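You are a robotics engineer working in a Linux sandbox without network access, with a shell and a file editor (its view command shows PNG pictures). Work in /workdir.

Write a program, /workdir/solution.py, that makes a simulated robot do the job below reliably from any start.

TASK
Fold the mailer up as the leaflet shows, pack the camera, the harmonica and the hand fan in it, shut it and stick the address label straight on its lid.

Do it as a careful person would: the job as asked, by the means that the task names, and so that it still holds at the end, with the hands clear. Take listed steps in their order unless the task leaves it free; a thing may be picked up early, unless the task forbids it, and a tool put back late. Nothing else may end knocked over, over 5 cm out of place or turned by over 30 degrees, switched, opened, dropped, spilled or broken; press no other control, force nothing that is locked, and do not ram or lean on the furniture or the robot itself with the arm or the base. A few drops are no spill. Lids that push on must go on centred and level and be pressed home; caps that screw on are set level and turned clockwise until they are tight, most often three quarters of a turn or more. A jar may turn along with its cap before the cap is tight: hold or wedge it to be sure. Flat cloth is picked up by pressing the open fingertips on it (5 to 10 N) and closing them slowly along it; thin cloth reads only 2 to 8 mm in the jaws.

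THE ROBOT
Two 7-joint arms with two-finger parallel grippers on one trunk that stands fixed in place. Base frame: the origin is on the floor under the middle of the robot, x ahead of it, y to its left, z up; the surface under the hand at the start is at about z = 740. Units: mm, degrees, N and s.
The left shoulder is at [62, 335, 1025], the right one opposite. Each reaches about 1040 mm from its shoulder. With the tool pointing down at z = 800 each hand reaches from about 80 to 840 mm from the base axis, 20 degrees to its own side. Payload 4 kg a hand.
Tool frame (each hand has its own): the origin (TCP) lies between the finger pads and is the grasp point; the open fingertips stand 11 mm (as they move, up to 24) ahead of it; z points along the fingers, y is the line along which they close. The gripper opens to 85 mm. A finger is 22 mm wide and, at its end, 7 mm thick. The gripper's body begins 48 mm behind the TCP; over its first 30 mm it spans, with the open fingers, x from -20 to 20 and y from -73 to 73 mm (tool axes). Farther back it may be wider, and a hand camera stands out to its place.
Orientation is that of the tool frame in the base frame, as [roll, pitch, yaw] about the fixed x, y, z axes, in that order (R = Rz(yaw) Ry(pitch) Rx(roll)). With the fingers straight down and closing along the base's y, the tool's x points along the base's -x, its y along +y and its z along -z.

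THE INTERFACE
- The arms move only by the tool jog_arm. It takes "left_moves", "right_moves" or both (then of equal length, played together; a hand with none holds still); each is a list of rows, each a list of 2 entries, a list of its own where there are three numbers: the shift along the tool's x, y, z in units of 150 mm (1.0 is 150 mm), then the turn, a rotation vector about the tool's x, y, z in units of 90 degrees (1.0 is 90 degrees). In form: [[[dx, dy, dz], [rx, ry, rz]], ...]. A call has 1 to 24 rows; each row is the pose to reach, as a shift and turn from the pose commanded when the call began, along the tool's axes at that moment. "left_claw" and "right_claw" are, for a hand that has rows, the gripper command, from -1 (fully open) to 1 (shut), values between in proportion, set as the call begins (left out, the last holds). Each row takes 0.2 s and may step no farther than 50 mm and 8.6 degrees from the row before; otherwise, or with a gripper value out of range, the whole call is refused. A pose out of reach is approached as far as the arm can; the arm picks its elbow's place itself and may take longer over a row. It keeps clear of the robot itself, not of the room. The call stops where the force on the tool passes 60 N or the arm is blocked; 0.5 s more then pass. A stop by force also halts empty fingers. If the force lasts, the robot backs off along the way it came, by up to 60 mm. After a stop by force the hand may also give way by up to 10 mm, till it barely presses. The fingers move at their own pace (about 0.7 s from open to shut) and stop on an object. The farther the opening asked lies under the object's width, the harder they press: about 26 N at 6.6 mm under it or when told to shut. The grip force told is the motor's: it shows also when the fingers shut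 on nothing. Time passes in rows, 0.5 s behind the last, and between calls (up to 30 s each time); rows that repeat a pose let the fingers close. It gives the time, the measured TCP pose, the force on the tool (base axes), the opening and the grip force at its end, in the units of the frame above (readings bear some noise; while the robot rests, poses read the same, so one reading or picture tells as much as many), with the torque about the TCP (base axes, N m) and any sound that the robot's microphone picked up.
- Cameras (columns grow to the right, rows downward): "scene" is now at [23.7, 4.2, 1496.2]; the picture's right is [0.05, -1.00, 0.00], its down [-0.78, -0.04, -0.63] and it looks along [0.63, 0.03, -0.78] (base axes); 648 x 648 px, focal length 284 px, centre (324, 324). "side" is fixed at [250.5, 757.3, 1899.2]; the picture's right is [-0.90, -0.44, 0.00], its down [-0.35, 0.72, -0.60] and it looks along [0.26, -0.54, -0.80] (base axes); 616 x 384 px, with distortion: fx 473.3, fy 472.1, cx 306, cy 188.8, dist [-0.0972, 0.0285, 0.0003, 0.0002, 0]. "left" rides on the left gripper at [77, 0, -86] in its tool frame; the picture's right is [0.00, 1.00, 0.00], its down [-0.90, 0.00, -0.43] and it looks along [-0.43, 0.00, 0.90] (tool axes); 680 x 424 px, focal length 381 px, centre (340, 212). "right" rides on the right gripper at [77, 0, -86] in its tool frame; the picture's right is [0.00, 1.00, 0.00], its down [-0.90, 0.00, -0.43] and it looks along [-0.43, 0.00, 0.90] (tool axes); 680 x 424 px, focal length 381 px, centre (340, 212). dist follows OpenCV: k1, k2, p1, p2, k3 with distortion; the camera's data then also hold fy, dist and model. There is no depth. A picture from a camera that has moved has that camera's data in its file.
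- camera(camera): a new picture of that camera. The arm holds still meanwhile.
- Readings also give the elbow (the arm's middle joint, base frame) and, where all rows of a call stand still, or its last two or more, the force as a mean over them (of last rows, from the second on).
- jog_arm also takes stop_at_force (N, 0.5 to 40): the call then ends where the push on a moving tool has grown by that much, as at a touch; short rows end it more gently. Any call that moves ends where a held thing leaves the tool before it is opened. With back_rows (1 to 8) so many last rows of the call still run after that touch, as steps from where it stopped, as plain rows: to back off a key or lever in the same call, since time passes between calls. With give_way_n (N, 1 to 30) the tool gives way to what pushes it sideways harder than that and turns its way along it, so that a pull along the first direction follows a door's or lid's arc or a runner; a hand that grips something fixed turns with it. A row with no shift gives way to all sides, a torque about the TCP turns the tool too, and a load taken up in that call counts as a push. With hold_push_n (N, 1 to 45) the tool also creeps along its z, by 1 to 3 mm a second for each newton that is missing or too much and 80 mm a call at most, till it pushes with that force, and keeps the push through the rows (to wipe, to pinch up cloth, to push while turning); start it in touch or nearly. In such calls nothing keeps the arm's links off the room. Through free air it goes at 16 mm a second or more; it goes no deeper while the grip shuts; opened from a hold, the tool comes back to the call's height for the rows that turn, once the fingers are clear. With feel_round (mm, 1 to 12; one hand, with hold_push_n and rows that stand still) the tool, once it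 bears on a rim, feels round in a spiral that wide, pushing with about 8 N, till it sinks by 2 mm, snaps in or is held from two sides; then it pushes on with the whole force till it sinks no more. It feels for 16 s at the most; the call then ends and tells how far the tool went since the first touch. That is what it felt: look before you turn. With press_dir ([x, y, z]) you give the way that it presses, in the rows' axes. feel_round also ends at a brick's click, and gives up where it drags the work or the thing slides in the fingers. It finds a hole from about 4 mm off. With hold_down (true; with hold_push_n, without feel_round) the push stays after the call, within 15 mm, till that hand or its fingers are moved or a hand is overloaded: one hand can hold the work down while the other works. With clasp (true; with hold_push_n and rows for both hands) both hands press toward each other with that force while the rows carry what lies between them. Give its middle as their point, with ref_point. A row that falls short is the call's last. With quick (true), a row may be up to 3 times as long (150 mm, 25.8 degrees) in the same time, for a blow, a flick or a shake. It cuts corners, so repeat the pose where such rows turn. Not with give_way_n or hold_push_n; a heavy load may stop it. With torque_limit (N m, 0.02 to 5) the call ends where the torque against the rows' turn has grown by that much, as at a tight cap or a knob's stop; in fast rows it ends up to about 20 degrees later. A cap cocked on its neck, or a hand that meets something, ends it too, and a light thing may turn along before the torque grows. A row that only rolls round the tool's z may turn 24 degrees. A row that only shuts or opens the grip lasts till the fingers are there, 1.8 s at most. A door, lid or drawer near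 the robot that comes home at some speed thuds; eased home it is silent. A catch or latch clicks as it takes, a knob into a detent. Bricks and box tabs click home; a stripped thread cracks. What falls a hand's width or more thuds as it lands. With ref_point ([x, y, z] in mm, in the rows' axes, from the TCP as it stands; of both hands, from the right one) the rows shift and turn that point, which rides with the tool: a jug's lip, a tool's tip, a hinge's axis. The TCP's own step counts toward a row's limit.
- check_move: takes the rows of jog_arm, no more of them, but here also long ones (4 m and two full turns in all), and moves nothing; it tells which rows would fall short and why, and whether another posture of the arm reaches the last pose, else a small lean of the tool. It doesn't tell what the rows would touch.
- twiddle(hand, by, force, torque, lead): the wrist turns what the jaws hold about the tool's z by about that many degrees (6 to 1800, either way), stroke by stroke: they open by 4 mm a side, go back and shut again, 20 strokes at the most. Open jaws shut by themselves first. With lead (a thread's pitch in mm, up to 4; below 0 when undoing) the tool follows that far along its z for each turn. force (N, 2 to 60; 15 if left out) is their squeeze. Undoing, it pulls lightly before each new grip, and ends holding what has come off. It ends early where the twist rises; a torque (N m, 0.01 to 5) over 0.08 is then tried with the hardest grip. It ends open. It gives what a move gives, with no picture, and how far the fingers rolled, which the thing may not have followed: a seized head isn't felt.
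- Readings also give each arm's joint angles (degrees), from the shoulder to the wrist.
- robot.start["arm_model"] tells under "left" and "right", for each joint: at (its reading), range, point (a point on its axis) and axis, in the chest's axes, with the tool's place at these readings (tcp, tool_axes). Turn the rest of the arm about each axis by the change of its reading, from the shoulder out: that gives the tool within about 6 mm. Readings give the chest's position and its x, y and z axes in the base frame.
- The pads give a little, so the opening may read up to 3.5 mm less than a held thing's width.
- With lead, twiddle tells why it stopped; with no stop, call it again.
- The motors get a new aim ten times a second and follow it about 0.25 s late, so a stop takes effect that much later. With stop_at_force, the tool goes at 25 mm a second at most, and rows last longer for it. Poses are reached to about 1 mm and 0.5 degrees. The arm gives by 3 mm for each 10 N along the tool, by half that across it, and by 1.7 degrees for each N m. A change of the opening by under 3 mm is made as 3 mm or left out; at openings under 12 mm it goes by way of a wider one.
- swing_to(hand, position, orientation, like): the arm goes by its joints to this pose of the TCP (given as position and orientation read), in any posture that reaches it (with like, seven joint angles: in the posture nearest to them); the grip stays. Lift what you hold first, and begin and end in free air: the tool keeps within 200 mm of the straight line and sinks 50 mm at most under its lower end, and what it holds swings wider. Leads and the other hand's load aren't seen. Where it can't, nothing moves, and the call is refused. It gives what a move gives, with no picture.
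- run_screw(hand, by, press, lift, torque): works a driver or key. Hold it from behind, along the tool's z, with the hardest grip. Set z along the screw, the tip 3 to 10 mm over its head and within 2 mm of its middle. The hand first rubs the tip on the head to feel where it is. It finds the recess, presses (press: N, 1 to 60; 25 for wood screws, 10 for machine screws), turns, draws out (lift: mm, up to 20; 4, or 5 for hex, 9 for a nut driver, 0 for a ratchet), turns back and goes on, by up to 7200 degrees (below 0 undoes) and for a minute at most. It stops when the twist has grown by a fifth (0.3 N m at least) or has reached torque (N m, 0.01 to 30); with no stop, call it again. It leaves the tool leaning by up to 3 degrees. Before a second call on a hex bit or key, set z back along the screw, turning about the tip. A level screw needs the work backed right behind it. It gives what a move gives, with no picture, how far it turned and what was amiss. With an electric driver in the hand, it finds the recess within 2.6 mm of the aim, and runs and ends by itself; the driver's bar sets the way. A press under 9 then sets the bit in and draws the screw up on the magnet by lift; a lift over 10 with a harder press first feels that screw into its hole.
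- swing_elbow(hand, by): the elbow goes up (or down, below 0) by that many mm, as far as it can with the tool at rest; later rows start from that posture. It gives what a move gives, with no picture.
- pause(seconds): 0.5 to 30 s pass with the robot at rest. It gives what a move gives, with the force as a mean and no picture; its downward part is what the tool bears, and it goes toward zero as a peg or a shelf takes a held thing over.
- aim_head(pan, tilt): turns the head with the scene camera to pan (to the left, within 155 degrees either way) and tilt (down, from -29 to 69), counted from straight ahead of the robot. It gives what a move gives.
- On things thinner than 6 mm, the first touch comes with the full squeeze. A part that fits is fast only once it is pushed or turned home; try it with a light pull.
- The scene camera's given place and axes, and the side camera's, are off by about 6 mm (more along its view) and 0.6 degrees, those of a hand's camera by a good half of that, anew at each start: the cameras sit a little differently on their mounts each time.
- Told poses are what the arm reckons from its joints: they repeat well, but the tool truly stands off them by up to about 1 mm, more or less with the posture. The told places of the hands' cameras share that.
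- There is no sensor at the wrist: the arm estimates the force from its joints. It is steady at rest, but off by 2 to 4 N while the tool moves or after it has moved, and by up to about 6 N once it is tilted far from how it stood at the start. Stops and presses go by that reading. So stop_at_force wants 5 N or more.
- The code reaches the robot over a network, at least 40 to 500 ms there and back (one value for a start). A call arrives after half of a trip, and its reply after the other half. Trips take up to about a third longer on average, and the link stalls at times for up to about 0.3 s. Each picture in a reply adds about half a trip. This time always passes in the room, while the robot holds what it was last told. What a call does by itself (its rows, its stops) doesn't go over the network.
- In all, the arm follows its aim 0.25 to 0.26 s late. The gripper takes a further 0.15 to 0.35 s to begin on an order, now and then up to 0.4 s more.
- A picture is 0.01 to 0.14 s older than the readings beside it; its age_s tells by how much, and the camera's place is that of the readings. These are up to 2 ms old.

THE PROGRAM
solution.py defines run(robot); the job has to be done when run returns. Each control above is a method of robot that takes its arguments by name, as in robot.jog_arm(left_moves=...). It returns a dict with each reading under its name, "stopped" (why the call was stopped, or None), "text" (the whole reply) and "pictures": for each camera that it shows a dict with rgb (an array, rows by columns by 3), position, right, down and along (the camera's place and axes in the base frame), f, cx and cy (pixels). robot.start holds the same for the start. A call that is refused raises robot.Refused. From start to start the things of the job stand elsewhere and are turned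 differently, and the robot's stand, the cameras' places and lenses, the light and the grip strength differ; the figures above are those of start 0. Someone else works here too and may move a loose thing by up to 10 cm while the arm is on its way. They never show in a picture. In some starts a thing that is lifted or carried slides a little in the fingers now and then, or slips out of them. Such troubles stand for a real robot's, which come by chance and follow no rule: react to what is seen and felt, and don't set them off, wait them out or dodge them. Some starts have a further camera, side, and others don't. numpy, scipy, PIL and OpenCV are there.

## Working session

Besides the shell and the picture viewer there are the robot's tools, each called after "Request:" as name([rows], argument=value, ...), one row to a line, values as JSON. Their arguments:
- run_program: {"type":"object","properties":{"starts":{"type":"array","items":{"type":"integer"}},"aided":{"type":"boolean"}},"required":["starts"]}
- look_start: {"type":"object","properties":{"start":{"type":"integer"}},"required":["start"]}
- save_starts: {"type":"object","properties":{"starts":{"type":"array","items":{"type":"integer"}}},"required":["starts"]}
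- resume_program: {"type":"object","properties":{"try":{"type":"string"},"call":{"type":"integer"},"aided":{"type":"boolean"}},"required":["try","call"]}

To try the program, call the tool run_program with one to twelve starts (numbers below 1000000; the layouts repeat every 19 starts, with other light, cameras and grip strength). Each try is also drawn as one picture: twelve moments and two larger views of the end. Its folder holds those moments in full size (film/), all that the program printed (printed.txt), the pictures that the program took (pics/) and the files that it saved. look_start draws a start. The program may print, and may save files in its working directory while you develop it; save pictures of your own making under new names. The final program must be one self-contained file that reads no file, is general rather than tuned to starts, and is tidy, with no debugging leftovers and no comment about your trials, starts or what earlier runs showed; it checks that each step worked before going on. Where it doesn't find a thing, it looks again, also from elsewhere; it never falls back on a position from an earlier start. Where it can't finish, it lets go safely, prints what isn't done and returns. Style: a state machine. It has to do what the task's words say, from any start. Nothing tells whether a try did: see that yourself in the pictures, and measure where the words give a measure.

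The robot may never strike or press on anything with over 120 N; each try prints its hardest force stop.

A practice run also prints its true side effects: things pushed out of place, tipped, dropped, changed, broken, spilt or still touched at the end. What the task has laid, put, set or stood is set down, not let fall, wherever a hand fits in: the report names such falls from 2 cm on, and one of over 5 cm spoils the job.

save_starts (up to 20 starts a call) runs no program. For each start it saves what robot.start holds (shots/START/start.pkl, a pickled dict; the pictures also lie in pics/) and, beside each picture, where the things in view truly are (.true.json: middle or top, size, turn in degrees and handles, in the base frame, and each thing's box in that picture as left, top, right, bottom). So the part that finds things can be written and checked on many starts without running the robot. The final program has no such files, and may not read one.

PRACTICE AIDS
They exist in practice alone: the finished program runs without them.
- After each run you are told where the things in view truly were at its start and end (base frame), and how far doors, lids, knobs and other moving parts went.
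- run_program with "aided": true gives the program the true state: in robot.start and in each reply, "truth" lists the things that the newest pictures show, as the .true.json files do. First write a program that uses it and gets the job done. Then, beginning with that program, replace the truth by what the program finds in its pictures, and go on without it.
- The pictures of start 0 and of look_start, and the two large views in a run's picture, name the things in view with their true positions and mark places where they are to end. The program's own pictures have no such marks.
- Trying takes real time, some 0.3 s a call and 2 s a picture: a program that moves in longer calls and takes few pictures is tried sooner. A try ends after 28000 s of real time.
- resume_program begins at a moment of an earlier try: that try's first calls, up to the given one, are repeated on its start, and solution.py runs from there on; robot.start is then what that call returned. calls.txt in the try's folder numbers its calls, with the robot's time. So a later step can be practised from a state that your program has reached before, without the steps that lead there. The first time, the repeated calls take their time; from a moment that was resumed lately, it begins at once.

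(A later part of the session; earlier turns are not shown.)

```bash
cd /workdir; cat src/c_eyes.py
```

```text
# ---------------------------------------------------------------------------------------------------- seeing

CAMERAS = ("scene", "left", "right")
# The map of the table that pictures are laid on: the size of a cell, the first cell's place, and cells along x and y.
CELL, MAP_CORNER, MAP_SIZE = 4.0, np.array([100.0, -760.0]), (250, 380)
# Hues in and near the box, as the logarithms of green over red and of blue over green, less those of the table.
HUES = {"table": (0, 0), "card": (-0.49, -0.33), "shade": (-0.8, -0.5),
        "steel": (-0.33, -0.14), "red": (-1.3, 0), "wood": (-0.55, -0.22)}


def ramp(values, low, high):
    return np.clip((values - low) / (high - low), 0, 1).astype(np.float32)


def sample(layer, pixels):
    """A layer's values at an array of pixels; nothing (NaN) outside of it."""
    pixels = pixels.astype(np.float32)
    return cv2.remap(layer, pixels[..., 0], pixels[..., 1], cv2.INTER_LINEAR, borderValue=math.nan)


def cover(shape, parts):
    """The mask that convex parts cover, each given by its corners in pixels."""
    mask = np.zeros(shape, np.float32)
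    for corners in parts:
        cv2.fillConvexPoly(mask, cv2.convexHull(np.rint(np.clip(corners, -9e3, 9e3) * 16).astype(np.int32)), 1, shift=4)
    return mask


def map_cells(points):
    """The places of points on the map, as column and row."""
    return ((points[..., :2] - MAP_CORNER) / CELL)[..., ::-1]


def map_points(height):
    rows, columns = np.indices(MAP_SIZE)
    return np.dstack([MAP_CORNER[0] + CELL * rows, MAP_CORNER[1] + CELL * columns, np.full(MAP_SIZE, TABLE + height)])


def best_match(evidence, shape, yaws, rim):
    """The score and place of a shape that covers the most evidence on the map, with the least of it round about."""
    best = (-math.inf, None)
    half = int((np.linalg.norm(np.vstack(shape({"x": 0, "y": 0, "yaw": 0}))[:, :2], axis=1).max() + rim) / CELL) + 2
    padded = cv2.copyMakeBorder(np.nan_to_num(evidence), *[half] * 4, cv2.BORDER_CONSTANT, value=0)
    for yaw in yaws:
        inner = cover((2 * half + 1,) * 2, [part[:, 1::-1] / CELL + half for part in shape({"x": 0, "y": 0, "yaw": yaw})])
        ring = cv2.dilate(inner, cv2.getStructuringElement(cv2.MORPH_ELLIPSE, (2 * int(rim / CELL) + 1,) * 2)) - inner
        scores = cv2.matchTemplate(padded, inner / inner.sum() - ring / ring.sum(), cv2.TM_CCORR) / 2
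        _, score, _, (column, row) = cv2.minMaxLoc(scores)
        if score > best[0]:
            best = score, {"x": MAP_CORNER[0] + CELL * row, "y": MAP_CORNER[1] + CELL * column, "yaw": float(yaw)}
    return best


class View:
    """A picture, sorted by colour into layers from 0 to 1."""

    def __init__(self, camera, picture):
        self.camera = camera
        self.position = np.array(picture["position"], float)
        self.axes = np.column_stack([picture[name] for name in ("right", "down", "along")])
        self.focal, self.centre = picture["f"], np.array([picture["cx"], picture["cy"]]) - 0.5
        rgb = cv2.GaussianBlur(np.asarray(picture["rgb"], np.float32), (0, 0), 0.7) + 4
        green, blue = np.log(rgb[..., 1] / rgb[..., 0]), np.log(rgb[..., 2] / rgb[..., 1])
        teal = (green > 0.14) & (np.abs(blue) < 0.22)
        tint = (np.median(green[teal]), np.median(blue[teal])) if teal.mean() > 0.02 else (0.27, -0.06)
        green, blue = green - tint[0], blue - tint[1]
        self.size, self.brightness, self.hue = green.shape, rgb[..., 1], np.dstack([green, blue])
        self.table = ramp(green, -0.27, -0.03) * ramp(blue, 0.35, 0.2)
        self.card = ramp(green, -0.28, -0.38) * ramp(blue, -0.08, -0.18)
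        self.white = ramp(green, -0.08, -0.2) * ramp(blue, -0.2, -0.08) * ramp(rgb.min(axis=2), 70, 130)
        self.other = 1 - self.table
        # For each kind of thing, a layer that falls across its rim and one that confirms it just within.
        self.rims = {"card": (ramp(green, 0, -0.44), self.card),
                     "item": (self.other, self.other),
                     "label": (self.white, self.white),
                     "label on card": (1 - self.card, 1 - self.card)}

    def over_table(self):
        """The pixels that have the table top for their background."""
        lit = np.uint8((self.table > 0.9) & (self.brightness > 0.6 * np.median(self.brightness[self.table > 0.9])))
        return cover(self.size, [np.argwhere(cv2.erode(lit, np.ones((9, 9))))[:, ::-1]])

    def made_of(self, *stuffs):
        """The lit pixels whose hue is nearest to that of one of these stuffs."""
        hue = cv2.GaussianBlur(self.hue, (0, 0), 1.2)
        nearest = np.argmin([np.linalg.norm(hue - other, axis=2) for other in HUES.values()], axis=0)
        return np.isin(list(HUES), stuffs)[nearest] & (self.brightness > 20)

    def hide(self, mask):
        """Keeps the masked pixels from being taken for an item."""
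        self.other[mask > 0] = math.nan

    def project(self, points, mounts):
        error = np.array([mounts[self.camera, k] for k in range(6)])
        seen = ((points - self.position) @ self.axes - error[:3]) @ turn(error[3:])
        return self.centre + self.focal * seen[..., :2] / np.maximum(seen[..., 2:], 1.0)

    def rim_points(self, parts):
        """Points along the outline of convex parts in pixels: weights on the parts' corners, and outward normals."""
        pixels, weights, normals, start = np.vstack(parts), [], [], 0
        for corners in parts:
            hull = start + cv2.convexHull(corners.astype(np.float32), returnPoints=False)[:, 0]
            start += len(corners)
            for a, b in zip(hull, np.roll(hull, -1)):
                along = pixels[b] - pixels[a]
                count = min(60, int(np.linalg.norm(along) / 4))
                for share in (np.arange(count) + 0.5) / max(count, 1):
                    weights.append(np.zeros(len(pixels)))
                    weights[-1][[a, b]] = 1 - share, share
                    normals.append(np.array([along[1], -along[0]]) / np.linalg.norm(along))
        weights, normals = np.reshape(weights, (-1, len(pixels))), np.reshape(normals, (-1, 2))
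        if not len(weights):
            return weights, normals
        beyond = (weights @ pixels)[:, None] + normals[:, None] * [[2.0], [4.5]]
        free = sample(cover(self.size, parts), beyond).max(axis=1) < 0.5
        return weights[free], normals[free]

    def rim_gaps(self, kind, points, normals, reach):
        """How many pixels outside of each point a rim of that kind is seen; NaN where there is none."""
        offsets = np.arange(-int(reach) - 4, int(reach) + 5.0)
        falling, within = (sample(layer, points[:, None] + normals[:, None] * offsets[:, None]) for layer in self.rims[kind])
        falling, within = (np.lib.stride_tricks.sliding_window_view(p, 9, axis=1) for p in (falling, within))
        high, low = falling[..., 1:3].mean(axis=2), falling[..., 6:8].mean(axis=2)
        usable = (high - low > 0.55) & (low < 0.25) & (within[..., :3].max(axis=2) > 0.6)
        merit = np.where(usable, falling[..., 3] - falling[..., 5] - 0.4 * np.abs(offsets[4:-4]) / reach, -9)
        pick = np.arange(len(points)), merit.argmax(axis=1)
        shares = np.clip((falling[pick][:, 2:7] - low[pick][:, None]) / np.maximum(high - low, 0.1)[pick][:, None], 0, 1)
        return np.where(usable[pick], offsets[4:-4][pick[1]] + shares.sum(axis=1) - 2.5, math.nan)


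class Eyes:
    """Takes pictures and fits shapes to them. A thing is a dict of the values that its shape depends on."""

    def __init__(self, arms):
        self.arms = arms
        self.mounts = {(camera, k): 0.0 for camera in CAMERAS for k in range(6)}

    def view(self, camera):
        view = View(camera, self.arms.call("camera", camera=camera)["pictures"][camera])
        for side in HAND:
            if HAND[side] == camera:
                view.hide(self.silhouette(view, finger_shape(self.arms.pose(side), self.arms.opening(side))))
        return view

    def silhouette(self, view, parts):
        return cover(view.size, [view.project(part, self.mounts) for part in parts])

    def on_map(self, view, layer, height):
        return sample(layer, view.project(map_points(height), self.mounts))

    def fit(self, views, kind, shape, thing, spreads, reaches=(14, 9, 6, 4, 3, 3)):
        """Adjusts the values named in spreads till the shape's outline lies on the rims in the views.

        Gives the thing and the share of its outline that was found. The cameras' mounts may be among the values."""
        values, names = {**self.mounts, **thing}, list(spreads)
        first = np.array([values[name] for name in names], float)
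        prior = np.diag([spreads[name] ** -2.0 for name in names])
        now, found = first.copy(), 0.0
        for reach in reaches:
            values.update(zip(names, now))
            parts = shape(values)
            trials = [{**values, name: values[name] + 0.05} for name in names]
            moved = [np.vstack(parts if name in self.mounts else shape(trial)) for name, trial in zip(names, trials)]
            matrix, vector, hits = prior.copy(), prior @ (first - now), [0.0]
            for view in views:
                projected = [view.project(part, values) for part in parts]
                weights, normals = view.rim_points(projected)
                if not len(weights):
                    continue
                pixels = np.vstack(projected)
                scale = view.focal / np.linalg.norm(np.vstack(parts).mean(axis=0) - view.position)
                gaps = view.rim_gaps(kind, weights @ pixels, normals, reach * scale + 1)
                seen, noise = np.isfinite(gaps), math.hypot(0.5, scale)
                slopes = np.array([(weights @ (view.project(corners, trial) - pixels) * normals).sum(axis=1) / 0.05
                                   for corners, trial in zip(moved, trials)])[:, seen]
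                trust = 1 / (1 + (gaps[seen] / (noise * reach / 3)) ** 2) / noise ** 2
                matrix += slopes * trust @ slopes.T
                vector += slopes * trust @ gaps[seen]
                hits += list(np.abs(gaps) < 2 * noise)
            now += np.linalg.solve(matrix, vector)
            found = float(np.mean(hits))
        values.update(zip(names, now))
        self.mounts = {name: values[name] for name in self.mounts}
        return {name: values[name] for name in thing}, found

    def find_blank(self, view):
        """The flat mailer, or None."""
        flat = dict.fromkeys(FOLDS, 0.0)
        evidence = self.on_map(view, 2 * view.card - 1, 0)
        score, place = best_match(evidence, lambda thing: mailer_shape({**flat, **thing}), range(-180, 180, 4), 24)
        if score < 0.5:
            return None
        return self.fit([view], "card", mailer_shape, {**flat, **place}, {"x": 10, "y": 10, "yaw": 4})[0]

    def bare_table(self, view, parts):
        """The cells of the map where the table is bare, or would be without these parts."""
        table = np.nan_to_num(self.on_map(view, view.table, 0)) > 0.5
        top = cover(MAP_SIZE, [np.argwhere(cv2.erode(np.uint8(table), np.ones((5, 5))))[:, ::-1]]) > 0
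        hidden = self.on_map(view, cv2.dilate(self.silhouette(view, parts), np.ones((7, 7))), 0) > 0
        return table | hidden & top

    def find_label(self, view):
        """The label on its feeder, or None. All of it is white but for its print and a band along its far edge."""
        white = np.nan_to_num(self.on_map(view, view.white, FEEDER_TOP))
        evidence = 2 * cv2.morphologyEx(white, cv2.MORPH_CLOSE, np.ones((7, 7))) - 1
        plain = cuboid(LABEL[0] - 20, LABEL[1], 0, 0) - [10, 0, 0]
        score, place = best_match(evidence, lambda thing: [Frame.of(thing).place(plain)], range(-75, 76, 3), 20)
        if score < 0.7:
            return None
        shape = block_shape(*LABEL, FEEDER_TOP, FEEDER_TOP)
        return self.fit([view], "label", shape, place, {"x": 8, "y": 8, "yaw": 4}, (8, 6, 4, 3, 3))[0]

    def likeness(self, view, item):
        """Up to 1: how well the item covers something that has bare table at its sides and beyond its ends."""
        length, width = item["length"], item["width"]
        sizes = ((length + 10, width + 14), (length + 32, width / 2), (length, width + 36))
        blocks = [item_shape(item)] + [block_shape(*size, 0, item["height"])(item) for size in sizes]
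        body, margin, ends, sides = (self.silhouette(view, block) > 0 for block in blocks)
        parts = [np.nan_to_num(view.other[mask], nan=0.2) for mask in (body, ends & ~margin, sides & ~margin)]
        return float(np.dot([part.sum() / max(1, len(part)) for part in parts], [1, -1, -1]))

    def match_item(self, view, name, rough):
        """The likeness and the place of the item that fits best at a rough place and is in full view."""
        matches = [(0.0, None)]
        for size in ITEMS[name]:
            item = self.fit([view], "item", item_shape, {**rough, **size, "floor": 0}, {"x": 8, "y": 8, "yaw": 6}, (10, 6, 4, 3, 3))[0]
            corners = view.project(item_shape({**item, "length": item["length"] + 32})[0], self.mounts)
            if corners.min() >= 0 and np.all(corners < view.size[::-1]):
                matches.append((self.likeness(view, item), item))
        return max(matches, key=lambda match: match[0])

    def find_item(self, view, name, expected=None):
        """An item lying on the table, or None. Less evidence will do at the place where it is expected."""
        if expected:
            likeness, item = self.match_item(view, name, expected)
            if likeness > 0.6 and apart(item, expected, 180) < 15:
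                return item
        length, width, foot, height, _ = ITEMS[name][0].values()
        evidence = np.nan_to_num(self.on_map(view, 2 * view.other - 1, (foot + height) / 2))
        matches = [(0.76, None)]
        for _ in range(4):
            score, rough = best_match(evidence, block_shape(length + 6, width + 6, 0, 0), range(-90, 90, 6), 14)
            if score < 0.35:
                break
            matches.append(self.match_item(view, name, rough))
            evidence *= 1 - cover(MAP_SIZE, [map_cells(block_shape(length + 20, width + 20, 0, 0)(rough)[0])])
        return max(matches, key=lambda match: match[0])[1]

    def find_fallen(self, view, name, area, floor, others):
        """An item that lies at a height in an area, on or beside other parts, or None. Its near end may be in shade."""
        size = ITEMS[name][0]
        half = np.array([size["length"], size["width"]]) / 2
        clear = cv2.dilate(self.silhouette(view, others), np.ones((13, 13))) == 0
        layer = cv2.blur(np.float32(view.made_of("steel", "red") & clear | view.made_of("wood")), (5, 5))
        seen = cover(MAP_SIZE, [map_cells(area)]) * np.nan_to_num(self.on_map(view, layer, floor + size["height"]))
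        score, place = best_match(2 * seen - 1, block_shape(*2 * half, 0, 0), range(-90, 90, 3), 10)
        if score < 0.22:
            return None
        cells = Frame.of(place).local(map_points(0)[seen > 0.5])[:, :2]
        along, across = cells[np.all(np.abs(cells) < half + 6, axis=1)].T
        x, y, _ = Frame.of(place).place((along.max() + CELL / 2 - half[0], across.mean(), 0))
        return {**place, **size, "x": x, "y": y, "floor": floor}

    def calibrate(self, views, mailer):
        """Finds how the cameras sit on their mounts, from views of the flat mailer, and gives its true place."""
        spreads = {name: 4.0 if name[1] < 3 else 0.4 for name in self.mounts}
        spreads.update({name: 1.7 * spread for name, spread in spreads.items() if name[0] == "scene"})
        spreads.update(x=30, y=30, yaw=5)
        return self.fit(views, "card", mailer_shape, mailer, spreads, (30, 24, 18, 12, 8, 5, 4, 3, 3))

    def follow(self, views, mailer, worked):
        """The mailer's place and angles now. The creases that were worked are searched over their whole range."""
        evidence = [(view.card - view.table) * view.over_table() for view in views]
        areas = [(np.linalg.norm(Frame.of(mailer).origin - view.position) / view.focal) ** 2 for view in views]

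        def merit(trial):
            parts = mailer_shape(trial)
            seen = sum(area * (layer * self.silhouette(view, parts)).sum()
                       for view, layer, area in zip(views, evidence, areas))
            return seen / len(views) - 4 * sum(abs(trial[name] - mailer[name]) for name in worked)

        best = mailer
        for size in (16, 8, 4):
            for name in worked:
                angles = [best[name], *range(-60 if name in ("lid", "flap") else 0, 125, 8)]
                best = max(({**best, name: angle} for angle in angles), key=merit)
            for _ in range(8):
                steps = [("x", size), ("y", size), ("yaw", size / 2)]
                trials = [best] + [{**best, name: best[name] + sign * step} for name, step in steps for sign in (-1, 1)]
                best = max(trials, key=merit)
                if best is trials[0]:
                    break
        spreads = {"x": 10, "y": 10, "yaw": 5, **{name: 3 if name in worked else 0.7 for name in FOLDS}}
        return self.fit(views, "card", mailer_shape, best, spreads)
```

```bash
cd /workdir; cat src/d_poses.py
```

```text
# ---------------------------------------------------------------------------------------------------- poses
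# Each takes the mailer's frame, mirrored for the right hand.

def pinch_front(box, v, angle, depth=27, lean=0):
    """Fingers on both faces of the front wall, which stands at an angle."""
    return box.swung(box.pose((-64, v, 69 - depth), 90, lean, 90), (-64, v, CARD / 2), (0, angle - 90, 0))


def under_front(box, angle, radius, lean, opening=38, up=0, height=0):
    """The open hand's near finger against the front wall's underside, so far up from its tip."""
    point = outside("front", -64 - radius, 35, front=angle)[0]
    return box.pose(point + height * UP, 90, lean, 180, (0, opening / 2, tip_reach(opening) - up))


def behind_lid(box, angle, v=99):
    """Fingertips under the lid's wing, with the back wall at an angle."""
    radius, lean, toward = (np.interp(angle, [17, 40, 60, 90, 112, 140], row) for row in (
        [130, 130, 126, 120, 120, 120], [74, 76, 72, 60, 52, 40], [90, 82, 72, 65, 60, 60]))
    return box.touch(outside("back", 64 + radius, v, back=angle), 90, lean, toward)


def behind_front(box, angle, radius=57):
    spot = outside("front", -64 - radius, 35, front=angle)
    return box.touch(spot, 270, np.interp(angle, [70, 150], [20, 15]), 180)


def behind_front_ear(box, angle):
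    spot = outside("front_ear", -102, 144, front=90, front_ear=angle)
    return box.touch(spot, 0, np.interp(angle, [-50, 60], [0, 15]), 90)


def behind_back_ear(box, wall, angle, gap=0):
    """Fingertips behind the ear of the back wall, which stands at an angle and gives way a little."""
    spot = outside("back_ear", 100, 144, back=wall - np.interp(angle, [0, 40], [0, 6]), back_ear=angle)
    return box.touch(spot, 0, 55, np.interp(angle, [60, 150], [88, 112]), gap)


def behind_side(box, angle, yaw=90):
    """Fingertips behind the three panels of a side wall, which stand in line at an angle."""
    spot = outside("inner", -20 * angle / 90, 225, outer=angle)
    return box.touch(spot, yaw, np.interp(angle, [35, 55, 90], [56, 58, 30]), np.interp(angle, [40, 90], [90, 105]))


def pinch_lid(box, depth=26, **angles):
    """Fingers on both faces of the lid's upper corner."""
    way = np.array([cos(55), sin(55), 0])
    tip = np.array([254, 90, CARD / 2]) - depth * way
    tip, wrist, camera = folded("lid", [tip, tip + way, tip + [way[1], -way[0], 0]], angles)
    return box.pinch(tip, wrist - tip, camera - tip)


def pinch_flap(box, lid, flap=0, depth=28):
    """Fingers on both faces of the tuck flap, with the back wall upright."""
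    way = np.array([cos(25), sin(25), 0])
    tip = np.array([320 - depth, 35, CARD / 2])
    angles = {"back": 90, "lid": lid, "flap": flap}
    tip, wrist, camera = folded("flap", [tip, tip + way, tip + [way[1], -way[0], 0]], angles)
    return box.pinch(tip, wrist - tip, camera - tip)


def pinch_tab(frame, point, slope, slant):
    """Fingers on both faces of the label's near edge, which slopes up toward the robot.

    At a slant of 90 they lie along that edge, from the left; at 180 they come straight at it."""
    to_tab, to_left = np.array([-cos(slope), 0, sin(slope)]), np.array([0.0, 1.0, 0.0])
    return frame.pinch(point, sin(slant) * to_left - cos(slant) * to_tab, sin(slant) * to_tab + cos(slant) * to_left)


def wrist_of(pose):
    return backed(pose, WRIST_TO_TCP)[0]


def shoulder_of(side):
    return np.array([62.0, 335.0 * side, 1025.0])


def arm_span(side, pose):
    return np.linalg.norm(wrist_of(pose) - shoulder_of(side))


def over(side, point, yaw, ref, reach=700):
    """The tool's point ref at a point on the table, with the fingers leaning as little as the arm's reach asks for."""
    toward = azimuth(shoulder_of(side) - ROOM.place(point))

    def awkward(lean):
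        pose = ROOM.pose(point, yaw, lean, toward, ref)
        span, from_raised_elbow = arm_span(side, pose), arm_span(side, raised(pose, -UPPER_ARM))
        return max(0, span - reach) + max(0, 265 - span) + max(0, 385 - from_raised_elbow) + 0.1 * abs(lean)
    return ROOM.pose(point, yaw, min(range(-24, 45), key=awkward), toward, ref)


def watching(side, point, yaw, distance):
    """That hand's camera looking straight at a point."""
    return over(side, point, yaw, LENS + distance * SIGHT)


def gripping_yaw(item):
    return wrap(item["yaw"] + 85, 180) - 85


def gripping(item, yaw):
    """The right hand's pose with its fingertips at both sides of an item, just off what it lies on."""
    pose = over(RIGHT, (item["x"], item["y"], 50), yaw, (0, 0, tip_reach(item["width"])), 717)
    return raised(pose, item["floor"] + 3 - 50 + np.abs(pose[1][2, :2]) @ [11, item["width"] / 2])


def peeling_angles(feeder):
    """The slant of the fingers on the label, and the steepest slope to lift it at, that suit the left arm."""
    def cramped(angles):
        slant, steepest = angles
        poses = pinch_tab(feeder, (-37, 24, FEEDER_TOP), 0, slant), pinch_tab(feeder, (2, 24, FEEDER_TOP + 115), steepest, slant)
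        spans = [arm_span(LEFT, pose) for pose in poses]
        bend = math.degrees(math.acos((wrist_of(poses[0]) - shoulder_of(LEFT)) @ poses[0][1][:, 2] / spans[0]))
        hooked = bend + 0.11 * spans[0] - 195
        return max(0, max(spans) - 700) + max(0, 300 - min(spans)) + max(0, hooked) + 0.1 * (slant - steepest)
    return min(((slant, steepest) for slant in range(100, 150, 4) for steepest in range(60, 91, 5)), key=cramped)


# ---------------------------------------------------------------------------------------------------- planning

# Where the left hand goes lower than the feeder's top while the box is folded, in the mailer's frame.
LOW_HAND = [(-122, 135), (-49, 272), (-13, 300), (0, 307), (132, 298), (147, 205), (119, 130)]
# Where the right hand goes lower than an item's top.
LOWEST_HAND = [(150, -165), (150, -235), (226, -235), (226, -165)]


def along_outline(corners, spacing=20):
    corners = np.array(corners, float)[:, :2]
    ends = zip(corners, np.roll(corners, -1, axis=0))
    return np.pad(np.vstack([np.linspace(a, b, 2 + int(math.dist(a, b) / spacing)) for a, b in ends]), ((0, 0), (0, 1)))


def room_map(free):
    """How far each cell of the map lies inside the free area; negative outside of it."""
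    within, without = (cv2.distanceTransform(np.uint8(mask), cv2.DIST_L2, 5) for mask in (free, ~free))
    return CELL * (within - without)


def room_by(thing, length, width, points, shift=0):
    """How far points keep from a thing's footprint, whose middle may lie ahead of the thing's place."""
    gaps = np.abs(Frame.of(thing).local(points)[:, :2] - [shift, 0]) - [length / 2, width / 2]
    return np.min(np.linalg.norm(np.maximum(gaps, 0), axis=1) + np.minimum(gaps.max(axis=1), 0))


def room_by_feeder(label, points):
    return room_by(label, 140, 120, points, shift=27)


def sheet_points():
    """Points round the panels that stay on the table while the mailer is slid by its front wall."""
    half = np.vstack([along_outline(OUTLINES[panel]) for panel in ("flap", "wing", "back_ear", "outer", "inner")])
    return np.vstack([half, half * [1, -1, 1]])


def sliding_way(mailer, spot):
    return [{name: mailer[name] + share * (spot[name] - mailer[name]) for name in spot} for share in np.linspace(1, 0.1, 7)]


def in_the_way(items, mailer, spot):
    """The names of the items that the mailer would meet on its way to a spot, or the hand that lifts its lid there."""
    sheet = sheet_points()
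    swept = np.vstack([Frame.of(place).place(sheet) for place in sliding_way(mailer, spot)])
    swept = np.vstack([swept, Frame.of(spot).place(along_outline(LOWEST_HAND))])
    return [name for name, item in items.items() if room_by(item, item["length"], item["width"], swept) < 6]


def sliding_hand(mailer):
    return RIGHT if mailer["yaw"] > 30 else LEFT


def choose_spot(bare, mailer, label, items):
    """The place to fold the mailer on: room for the sheet and its way there, and both wrists within reach."""
    table_room, sheet, low_hand = room_map(bare), sheet_points(), along_outline(LOW_HAND)
    left, right = ROOM, ROOM.mirrored(RIGHT)
    poses = [(LEFT, pinch_front(left, 35, 68)), (RIGHT, behind_front(right, 50, 62)),
             (RIGHT, backed(behind_lid(right, 17), 85)), (RIGHT, behind_lid(right, 48, 200)), (RIGHT, behind_lid(right, 142)),
             (RIGHT, pinch_lid(right, -25, back=60)), (RIGHT, pinch_lid(right, back=90, lid=-41))]
    poses += [(box.side, pinch_front(box, 35, angle)) for box in [ROOM.mirrored(sliding_hand(mailer))] for angle in (68, 132)]
    poses += [(box.side, behind_back_ear(box, 65, angle)) for box in (left, right) for angle in (0, 150)]
    poses += [(box.side, behind_front_ear(box, angle)) for box in (left, right) for angle in (-60, 0)]
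    wrists, shoulders = ROOM.local([wrist_of(pose) for _, pose in poses]), [shoulder_of(side) for side, _ in poses]

    def room(place):
        return np.nan_to_num(sample(table_room, map_cells(Frame.of(place).place(sheet))[None])).min()

    def cost(spot):
        spans = np.linalg.norm(Frame.of(spot).place(wrists) - shoulders, axis=1)
        total = 2 * max(0, spans.max() - 710) + 2 * max(0, 265 - spans.min()) + 3 * max(0, 14 - room(spot))
        total += 0.3 * max(0, 16 - room_by_feeder(label, Frame.of(spot).place(low_hand))) ** 2
        return total + 0.06 * math.hypot(spot["x"] - 455, spot["y"]) + 0.4 * abs(spot["yaw"])

    def way_cost(spot):
        squeeze = min(6, room(mailer)) - min(map(room, sliding_way(mailer, spot)))
        return 3 * max(0, squeeze) + 7 * len(in_the_way(items, mailer, spot))

    spots = [{"x": float(x), "y": float(y), "yaw": float(yaw)}
             for x in range(390, 521, 6) for y in range(-170, 71, 10) for yaw in range(-30, 16, 5)]
    return min(sorted(spots, key=cost)[:400], key=lambda spot: cost(spot) + way_cost(spot))


def free_place(bare, mailer, spot, items, name):
    """The nearest place for an item that is clear of the other items and of the mailer's way."""
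    parts = [part for place in [mailer, *sliding_way(mailer, spot)] for part in mailer_shape({**mailer, **place})]
    parts += [item_shape(item)[0] for other, item in items.items() if other != name]
    parts += [Frame.of(spot).place(along_outline(LOWEST_HAND))]
    room = room_map(bare & (cover(MAP_SIZE, [map_cells(part) for part in parts]) == 0))
    points = map_points(0)[..., :2]
    costs = np.linalg.norm(points - [items[name]["x"], items[name]["y"]], axis=2)
    costs += 20 * np.maximum(0, items[name]["length"] / 2 + 35 - room) + 20 * np.maximum(0, points[..., 0] - 700)
    return points[np.unravel_index(costs.argmin(), MAP_SIZE)]


def closing_spot(spot, label):
    """The place to pack and shut the box on: straight ahead of the robot, as far as the feeder allows."""
    outline = along_outline(cuboid(180, 216, 0, 0)[[0, 2, 6, 4]])
    spots = [{"x": max(462.0, spot["x"] - 15), "y": float(y), "yaw": 0.0} for y in range(10, -61, -10)]
    return next((spot for spot in spots if room_by_feeder(label, Frame.of(spot).place(outline)) > 25), spots[-1])
```

```bash
cd /workdir; sed -n 1,420p src/e_job.py
```

```text
# ---------------------------------------------------------------------------------------------------- the job

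# Where each item goes in the box: u, v, the yaw of its length, and the items that it lies on.
PACKING = {"camera": (4, 25, 0, ()), "harmonica": (4, -35, 0, ()), "hand fan": (-8, 0, 90, ("camera", "harmonica"))}

REGRIP = {"camera": 10, "harmonica": -46, "hand fan": 0}


def require(condition, complaint):
    if not condition:
        raise Trouble(complaint)


class Job:
    """What is known of the things, and the action of each state."""

    def __init__(self, robot):
        self.arms = Arms(robot)
        self.eyes = Eyes(self.arms)
        self.mailer = self.label = self.spot = self.bare = self.grasp = self.hold = None
        self.items = {}
        self.locked = {}
        self.rolled, self.begun = set(), set()
        self.holding = {}

    # ---- looking and holding

    def box(self, side=LEFT):
        return Frame.of(self.mailer, side)

    def park(self, *sides, height=150):
        """Takes hands to their places beside the mailer, from where their cameras see it."""
        arms = self.arms
        goals = {side: Frame(self.mailer["x"], self.mailer["y"], 0, side).pose((-25, 215, 300), 0, 40, 90) for side in sides}
        away = {side: goal for side, goal in goals.items() if np.linalg.norm(goal[0] - arms.aim[side][0]) > 30}
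        try:
            arms.travel(away, height, dict.fromkeys(away, 0))
            tangled = list(filter(arms.wound_up, away))
        except OutOfReach:
            tangled = list(away)
        for side in tangled:
            arms.unwind(side)
            arms.travel({side: goals[side]}, 300)

    def look(self, expected=None, hands=None):
        """Brings the mailer's place up to date, and the angles of creases that were worked since the last look."""
        expected = expected or {}
        hands = [side for side in HAND if side not in self.holding] if hands is None else hands
        self.park(*hands)
        views = [self.eyes.view(camera) for camera in ("scene", *(HAND[side] for side in hands))]
        self.mailer, _ = self.eyes.follow(views, {**self.mailer, **expected}, list(expected))
        self.mailer.update(self.locked)

    def pinch(self, side, what):
        width = self.arms.grip(side, 0)
        self.holding[side] = what
        require(1.5 < width < 5.5, f"the {what} is not in the fingers")

    def let_go(self, side, opening=45, distance=70):
        if self.holding.pop(side, None):
            self.arms.grip(side, opening)
            self.arms.back_off(side, distance)

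    def hold_front(self, side, lean=15):
        """Pinches the front wall upright with that hand, which keeps the mailer from sliding."""
        if self.holding.get(side) == "front wall":
            return
        if self.holding.get(-side) == "front wall":
            self.let_go(-side)
            self.look()
        box, v, angle = self.box(side), 55 - (lean - 15) * 0.3, self.mailer["front"]
        self.arms.travel({side: pinch_front(box, v, angle, -10, lean)}, 110, {side: 40})
        self.arms.go(side, pinch_front(box, v, angle, 27, lean), step=15)
        self.pinch(side, "front wall")
        self.arms.go(side, pinch_front(box, v, 90, 27, lean), step=12, swing=5)
        self.mailer["front"] = 90.0

    def press(self, side, u, v, yaw, lean, toward, depth=8, drag=(0, 0, 0)):
        """Holds the flat mailer down with the fingertips, and takes the sideways strain out of the arm."""
        arms, box = self.arms, self.box(side)
        above, near, down = (box.pose((u, v, z), yaw, lean, toward) for z in (40, 12, -depth))
        arms.travel({side: above}, 100, {side: 0})
        arms.go(side, near, down, step=6)
        strain = (arms.force(side) - box.way(drag)) * [1, 1, 0]
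        arms.go(side, (down[0] + 0.5 * strain, down[1]), step=4)
        self.holding[side] = "base"

    def release(self, side):
        self.holding.pop(side)
        self.arms.lift(side, 25, step=12)
        self.arms.back_off(side, 50)

    def slide(self, side, spot):
        """Slides the mailer by the pinched front wall."""
        held = self.arms.aim[side]
        there = carried(held, self.mailer, spot)
        self.arms.go(side, raised(held, 3), raised(there, 3), there, step=12, swing=3)
        self.mailer.update(spot)

    # ---- getting ready

    def search(self, find, sides, last=None):
        """Looks over the table with the hands' cameras, first where a thing was last seen, till it is found."""
        for side in sides:
            places = [(x, side * y) for y in (330, 120, 520) for x in (540, 750, 400)]
            for x, y in ([(last["x"], last["y"])] if last else []) + places:
                self.arms.travel({side: watching(side, (x, y, 0), 20 * side, 440)}, 300, {side: 85})
                thing = find(self.table_view(side))
                if thing:
                    return thing
            self.arms.travel({side: aside(side)}, 300)
        return None

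    def table_view(self, side):
        """A view from that hand in which the mailer is not taken for an item."""
        view = self.eyes.view(HAND[side])
        if self.mailer:
            view.hide(self.eyes.silhouette(view, mailer_shape(self.mailer)))
        return view

    def survey(self):
        """Finds the mailer, calibrates the cameras on it, and finds the label and the items."""
        arms, eyes = self.arms, self.eyes
        for side in (RIGHT, LEFT):
            if arms.wound_up(side):
                arms.unwind(side)
            arms.travel({side: aside(side)}, 300)
        views = [eyes.view("scene")]
        mailer = eyes.find_blank(views[0]) or self.search(eyes.find_blank, HAND)
        require(mailer, "the mailer was not found")
        x, y, _ = Frame.of(mailer).place((60, 0, 0))
        for point, yaw, toward in (((60, 200, 320), 170, 130), ((-60, 200, 320), 10, 90)):
            goals = {side: Frame(min(x, 560), y, 0, side).pose(point, yaw, 35, toward) for side in HAND}
            arms.travel(goals, 300, dict.fromkeys(HAND, 0))
            views += [eyes.view(HAND[side]) for side in HAND]
        self.mailer, found = eyes.calibrate(views, mailer)
        require(found > 0.4, "the views of the mailer do not agree")
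        self.label = eyes.find_label(views[0]) or self.search(eyes.find_label, [LEFT])
        require(self.label, "the label was not found")
        self.search(self.spy_items, [RIGHT])
        parts = [item_shape(item)[0] for item in self.items.values()]
        self.bare = eyes.bare_table(views[0], parts + mailer_shape(self.mailer))

    def spy_items(self, view):
        """Notes the items that a view shows, and tells whether all are known."""
        found = {name: self.eyes.find_item(view, name) for name in ITEMS if name not in self.items}
        self.items.update({name: item for name, item in found.items() if item})
        return len(self.items) == len(ITEMS)

    def make_room(self):
        """Picks the spot to fold the mailer on, and sets aside the items that are in its way."""
        arms = self.arms
        self.spot = choose_spot(self.bare, self.mailer, self.label, self.items)
        for name in in_the_way(self.items, self.mailer, self.spot):
            self.pick(name)
            grasp = self.grasp
            x, y = free_place(self.bare, self.mailer, self.spot, self.items, name)
            goal = grasp[0] + [x - self.items[name]["x"], y - self.items[name]["y"], 0], grasp[1]
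            arms.go(RIGHT, raised(grasp, 35), raised(goal, 35), step=25, carrying=True)
            self.set_down(name, goal, 30)
            arms.lift(RIGHT, 100)
            self.items[name].update(x=x, y=y)

    # ---- folding the box

    def raise_front(self):
        """Scoops up the front wall, slides the mailer to its spot by it, and creases it."""
        arms, side = self.arms, sliding_hand(self.mailer)
        if self.mailer["front"] > 55:
            self.hold_front(side, lean=0)
        else:
            self.gather_front(side)
        self.park(-side)
        self.slide(side, self.spot)
        self.look({"front": 90.0})
        require(apart(self.mailer, self.spot) < 25, "the mailer did not follow the hand")
        box, held = self.box(side), arms.aim[side]
        angles = [*range(97, 133, 7), *range(124, 67, -8)]
        arms.go(side, *(box.swung(held, (-64, 0, CARD / 2), (0, angle - 90, 0)) for angle in angles))
        self.mailer["front"] = 68.0

    def gather_front(self, side):
        """Gets a finger under the front wall and leads it up into the jaws, while the other hand holds the base."""
        arms = self.arms
        for _ in range(3):
            box, toward = self.box(side), 90 - max(0, -side * self.mailer["yaw"])
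            arms.travel({-side: box.mirrored(-side).pose((35, -20, 40), toward + 90, 42, toward),
                         side: under_front(box, 0, 73, 6.5, height=45)}, 120, {side: 38, -side: 0})
            seen = self.mailer["front"] < 10 and self.eyes.find_blank(self.eyes.view("scene"))
            if not seen or apart(seen, self.mailer) < 6:
                break
            self.mailer = seen
            self.look()
        self.press(-side, 35, -20, toward + 90, 42, toward, depth=9, drag=(4, 0, 0))
        angle = self.mailer["front"]
        if angle < 10:
            arms.go(side, *(under_front(box, 0, 73, 6.5, height=height) for height in (6, -4)), step=6)
            arms.go(side, under_front(box, 0, 60, 6.5, height=-4), *(under_front(box, a, 60, 6.5) for a in (0, 6)), step=3)
            scoop = ((14, 59, 7), (22, 58, 9), (30, 58, 11), (38, 58, 12), (46, 59, 12))
            arms.go(side, *(under_front(box, *key) for key in scoop), step=5)
            arms.go(side, under_front(box, 34, 70, 12), under_front(box, 26, 80, 12), step=15)
            angle = 17
        arms.grip(side, 60)
        lead = [(angle - 2, 76, 12)] + [(a, np.interp(a, [25, 55], [61, 65]), np.interp(a, [30, 55], [12, 3]))
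                                        for a in np.linspace(angle - 2, 55, 5)]
        arms.go(side, *(under_front(box, *key, 60, 15) for key in lead), pinch_front(box, 35, 90), step=6)
        self.pinch(side, "front wall")
        self.mailer["front"] = 90.0
        self.release(-side)
        arms.back_off(-side, 100)

    def raise_back(self):
        """Tips the mailer to get a finger under the lid, and bends the back wall up by the lid."""
        arms = self.arms
        angle = max(17, self.mailer["back"] - 8)
        if angle == 17:
            self.hold_front(LEFT, lean=0)
            box, held = self.box(), arms.aim[LEFT]
            tipped = [box.swung(held, (0, 247, 0), (-roll, 0, 0)) for roll in (5, 10, 14)]
            arms.go(LEFT, *tipped, step=15)
            arms.travel({RIGHT: backed(behind_lid(self.box(RIGHT), angle), 85)}, 120, {RIGHT: 0})
            arms.go(RIGHT, behind_lid(self.box(RIGHT), angle), step=20)
            arms.go(LEFT, *tipped[1::-1], held, step=12)
            self.let_go(LEFT, 40)
            self.press(LEFT, -10, 20, 0, 22, 140)
            self.look({"back": 17.0}, hands=[])
            box = self.box(RIGHT)
            arms.go(RIGHT, *(behind_lid(box, a) for a in [*range(24, 105, 8), *range(98, 25, -8)]))
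            self.release(LEFT)
            angle = 26
        else:
            self.let_go(LEFT)
            arms.travel({RIGHT: behind_lid(self.box(RIGHT), angle, 200)}, 120, {RIGHT: 0})
            arms.go(RIGHT, behind_lid(self.box(RIGHT), angle), step=20)
        self.press(LEFT, -5, 182, 25, 35, 90)
        self.look({"back": angle + 15}, hands=[])
        box = self.box(RIGHT)
        arms.go(RIGHT, *(behind_lid(box, a) for a in [*np.arange(angle + 6, 105, 8), *np.linspace(110, 142, 6)]))
        arms.wait(2.5)
        arms.go(RIGHT, *(behind_lid(box, a) for a in range(134, 49, -6)), behind_lid(box, 48, 200))
        self.release(LEFT)
        self.look({"back": 65.0, "front": 68.0})
        require(self.mailer["back"] > 55, "the back wall does not stay up")

    def set_front(self):
        """Bends the front wall far over, so that it springs back to upright."""
        arms = self.arms
        side = RIGHT if arm_span(RIGHT, behind_front(self.box(RIGHT), 50, 62)) > 252 else LEFT
        self.press(-side, 28, 0, 0, 40, 95)
        self.look(hands=[])
        box = self.box(side)
        start = min(50, self.mailer["front"] - 15)
        arms.travel({side: box.pose((-90, 190, 130), 180, 10, 120)}, 130, {side: 0})
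        arms.travel({side: behind_front(box, start, 62)}, 130)
        arms.go(side, *(behind_front(box, angle) for angle in [*np.arange(start + 12, 143, 8), *range(145, 175, 3)]))
        arms.wait(2)
        arms.go(side, *(behind_front(box, angle) for angle in range(166, 75, -6)), behind_front(box, 76, 110))
        self.release(-side)
        arms.travel({side: box.pose((-40, 260, 150), 120, 30, 90)}, 150)
        self.look({"front": 90.0, ("front_ear", LEFT): -40.0, ("front_ear", RIGHT): -40.0})
        require(self.mailer["front"] > 78, "the front wall does not stay up")

    def fold_ears(self, side):
        """Folds that side's two ears far over, so that they spring back to square."""
        arms = self.arms
        self.hold_front(-side)
        box, wall = self.box(side), self.mailer["back"]
        if self.mailer["back_ear", side] < 60:
            arms.travel({side: backed(behind_back_ear(box, wall, 0, 18), 45)}, 150, {side: 0})
            arms.go(side, behind_back_ear(box, wall, 0, 18), step=20)
            arms.go(side, *(behind_back_ear(box, wall, angle) for angle in [*range(0, 151, 10), *range(138, 50, -12)]),
                    behind_back_ear(box, wall, 54, 25))
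        if self.mailer["front_ear", side] < 60:
            arms.travel({side: behind_front_ear(box, -60)}, 100, {side: 0})
            arms.go(side, *(behind_front_ear(box, angle) for angle in range(-50, 171, 11)))
            arms.wait(2)
            arms.go(side, *(behind_front_ear(box, angle) for angle in range(160, 60, -10)))
            arms.lift(side, 70)
        self.look({("back_ear", side): 80.0, ("front_ear", side): 90.0})
        require(min(self.mailer["back_ear", side], self.mailer["front_ear", side]) > 60, "an ear does not stay in")

    def raise_side(self, side):
        """Tips the mailer to get a finger under that side's wall, and bends it up."""
        arms = self.arms
        if side in self.rolled or self.mailer["outer", side] > 28:
            return
        self.hold_front(-side)
        box, held = self.box(side), arms.aim[-side]
        pivot = 247 if self.mailer["outer", -side] < 15 else 104
        roll = math.degrees(math.asin(118 / (pivot + 247)))
        end = (pivot + 247) * cos(roll) - pivot
        tipped = [box.swung(held, (0, -pivot, 0), (roll * share, 0, 0)) for share in (0.25, 0.5, 0.75, 1)]
        arms.travel({side: box.pose((0, end + 50, 140), 90, 55, 90)}, 150, {side: 0})
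        arms.go(-side, *tipped, step=15, swing=4)
        arms.go(side, box.pose((0, end + 22, 76), 90, 55, 90), box.pose((0, end - 22, 60), 90, 55, 90), step=20)
        arms.move({-side: [*tipped[2::-1], held], side: [behind_side(box, 35)]}, step=8, swing=3)
        arms.go(side, *(behind_side(box, angle) for angle in range(40, 91, 5)))
        arms.wait(1)
        arms.go(side, *(behind_side(box, angle) for angle in range(82, 33, -8)))
        arms.back_off(side, 60)
        self.look({("outer", side): 44.0})
        require(self.mailer["outer", side] > 36, "a side wall does not stay up")

    def hold_lid(self, side):
        """Pinches the lid and pulls the back wall upright by it, pressing the mailer on the table."""
        arms = self.arms
        self.hold_front(-side)
        box, wall = self.box(side), self.mailer["back"]
        resting = {"back": wall, "lid": self.mailer["lid"]}

        def held(angle, sink=0):
            return raised(pinch_lid(box, back=angle, lid=min(0, 82 - angle)), -sink)

        arms.travel({side: pinch_lid(box, -25, **resting)}, 200, {side: 60})
        arms.go(side, pinch_lid(box, **resting), step=15)
        self.pinch(side, "lid")
        arms.go(side, *(held(angle) for angle in np.linspace(wall, 96, 7)))
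        for sink in range(4, 13, 2):
            arms.go(side, held(96, sink))
            if arms.force(side)[2] > 18:
                break
        self.mailer.update(back=87.0, lid=-5.0)
        self.let_go(-side)

    def lock_side(self, side):
        """Rolls that side's inner wall in till its tabs click home; the first while the back wall is held upright."""
        arms = self.arms
        if ("inner", side) in self.locked:
            return
        if ("inner", -side) not in self.locked:
            self.hold_lid(-side)
        else:
            self.hold_front(-side, lean=38)
            if self.holding.get(side) == "lid":
                arms.go(side, *(pinch_lid(self.box(side), back=90, lid=lid) for lid in (-20, -27, -34, -41, -34, -26, -20)))
                self.let_go(side, 60)
        self.look({"lid": -12.0, "back": 90.0})
        self.roll_in(side)
        self.look({("outer", side): 90.0, ("top", side): 90.0, ("inner", side): 90.0})
        require(min(self.mailer[panel, side] for panel in ("outer", "top", "inner")) > 70, "an inner wall is not locked")
        self.locked.update({(panel, side): 90.0 for panel in ("outer", "top", "inner", "front_ear", "back_ear")})
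        self.mailer.update(self.locked)

    def roll_in(self, side):
        arms, box = self.arms, self.box(side)

        def behind(bend):
            spot = outside("inner", -20, 179.2 + np.interp(bend, [0, 90], [49, 46]), outer=91, top=bend / 2, inner=bend / 2)
            lean, toward = np.interp(bend, [20, 60], [17, 8]), np.interp(bend, [20, 60], [115, 180])
            return box.pose(spot[0], 0, lean, toward, (0, -35.3, tip_reach(56)))

        def astride(opening, rock, depth):
            toward = 180 + math.degrees(math.atan2(rock, 8))
            return box.pose((-20, 105, 70), 0, math.hypot(8, rock), toward, (0, opening / 2, tip_reach(opening) - depth))

        def spanning(bend, outer):
            """The pose and the opening with one finger on the inner wall's face and one outside, so far from the middle."""
            radius = np.interp(bend, [0, 90], [42, 33])
            v, z = 96.3 - radius * cos(bend) - 1.5 * sin(bend), 72.1 - radius * sin(bend) + 1.5 * cos(bend)
            return box.pose((-20, v, z), 0, 8, 180, (0, (v - outer) / 2, tip_reach(outer - v))), outer - v

        if side in self.rolled:
            pose, opening = spanning(14, 112)
            way = [box.swung(box.swung(pose, (-20, 0, 60), (0, tilt / 3, 0)), (0, 103.2, 0), (-tilt, 0, 0))
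                   for tilt in range(56, -1, -7)]
            arms.travel({side: backed(way[0], 60)}, 150, {side: opening})
            arms.go(side, *way, step=10)
        else:
            start = behind_side(box, np.clip(self.mailer["outer", side] - 9, 10, 33))
            arms.travel({side: backed(start, 50)}, 150, {side: 0})
            arms.go(side, start, step=25)
            arms.go(side, *(behind_side(box, angle) for angle in range(40, 91, 5)),
                    *(behind_side(box, 90, yaw) for yaw in range(82, -1, -8)))
            arms.grip(side, 56)
            arms.go(side, *(behind(bend) for bend in range(30, 91, 10)), step=8)
            self.rolled.add(side)
        self.mailer.update({("outer", side): 50.0, ("top", side): 50.0, ("inner", side): 30.0})
        for pose, opening in map(spanning, (14, 28, 40, 52), (112, 107, 105.5, 105.5)):
            arms.go(side, pose, grip=opening, step=4)
            require(arms.force(side)[2] < 22, "an inner wall jams")
        arms.go(side, astride(39, 5, 40), grip=39, step=4, swing=3)
        arms.go(side, astride(28, 5, 38), grip=28, step=1)
        clicks = arms.clicks
        for opening, pull in ((18, 6), (14, 2), (14, 2)):
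            if self.holding[-side] == "lid":
                arms.shift(-side, box.way((-pull, 0, 0)), step=3)
            arms.go(side, astride(opening, 5, 35), grip=opening, step=1)
            arms.go(side, astride(opening, 24, 26), step=1.5, swing=2)
            arms.go(side, astride(opening, opening - 11, 40), step=1, swing=1.3)
            if arms.clicks >= clicks + 2:
                break
        arms.grip(side, 40)
        arms.back_off(side, 70)

    def seat_walls(self):
        """Squares the box to the robot and presses the tops of both side walls home."""
        arms = self.arms
        self.hold_front(LEFT)
        self.slide(LEFT, closing_spot(self.spot, self.label))
        self.let_go(LEFT)
        self.look()
        for side in HAND:
            above, near, down = (self.box(side).pose((0, 99, z), 0, 0, 90) for z in (120, 76, 61))
            arms.travel({side: above}, 120, {side: 0})
            arms.go(side, near, step=20)
            arms.go(side, down, step=4)
            arms.go(side, above)
            self.park(side)
        self.locked.update(front=90.0, back=90.0)
        self.look({"lid": -15.0})

    # ---- packing

    def pick(self, name):
        """Grips an item on the table with the right hand, following it if it is moved."""
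        arms, eyes = self.arms, self.eyes
        item = self.items.get(name)
        for _ in range(6):
            item = item or self.search(lambda view: eyes.find_item(view, name), [RIGHT], self.items.get(name))
            require(item, f"the {name} was not found")
```

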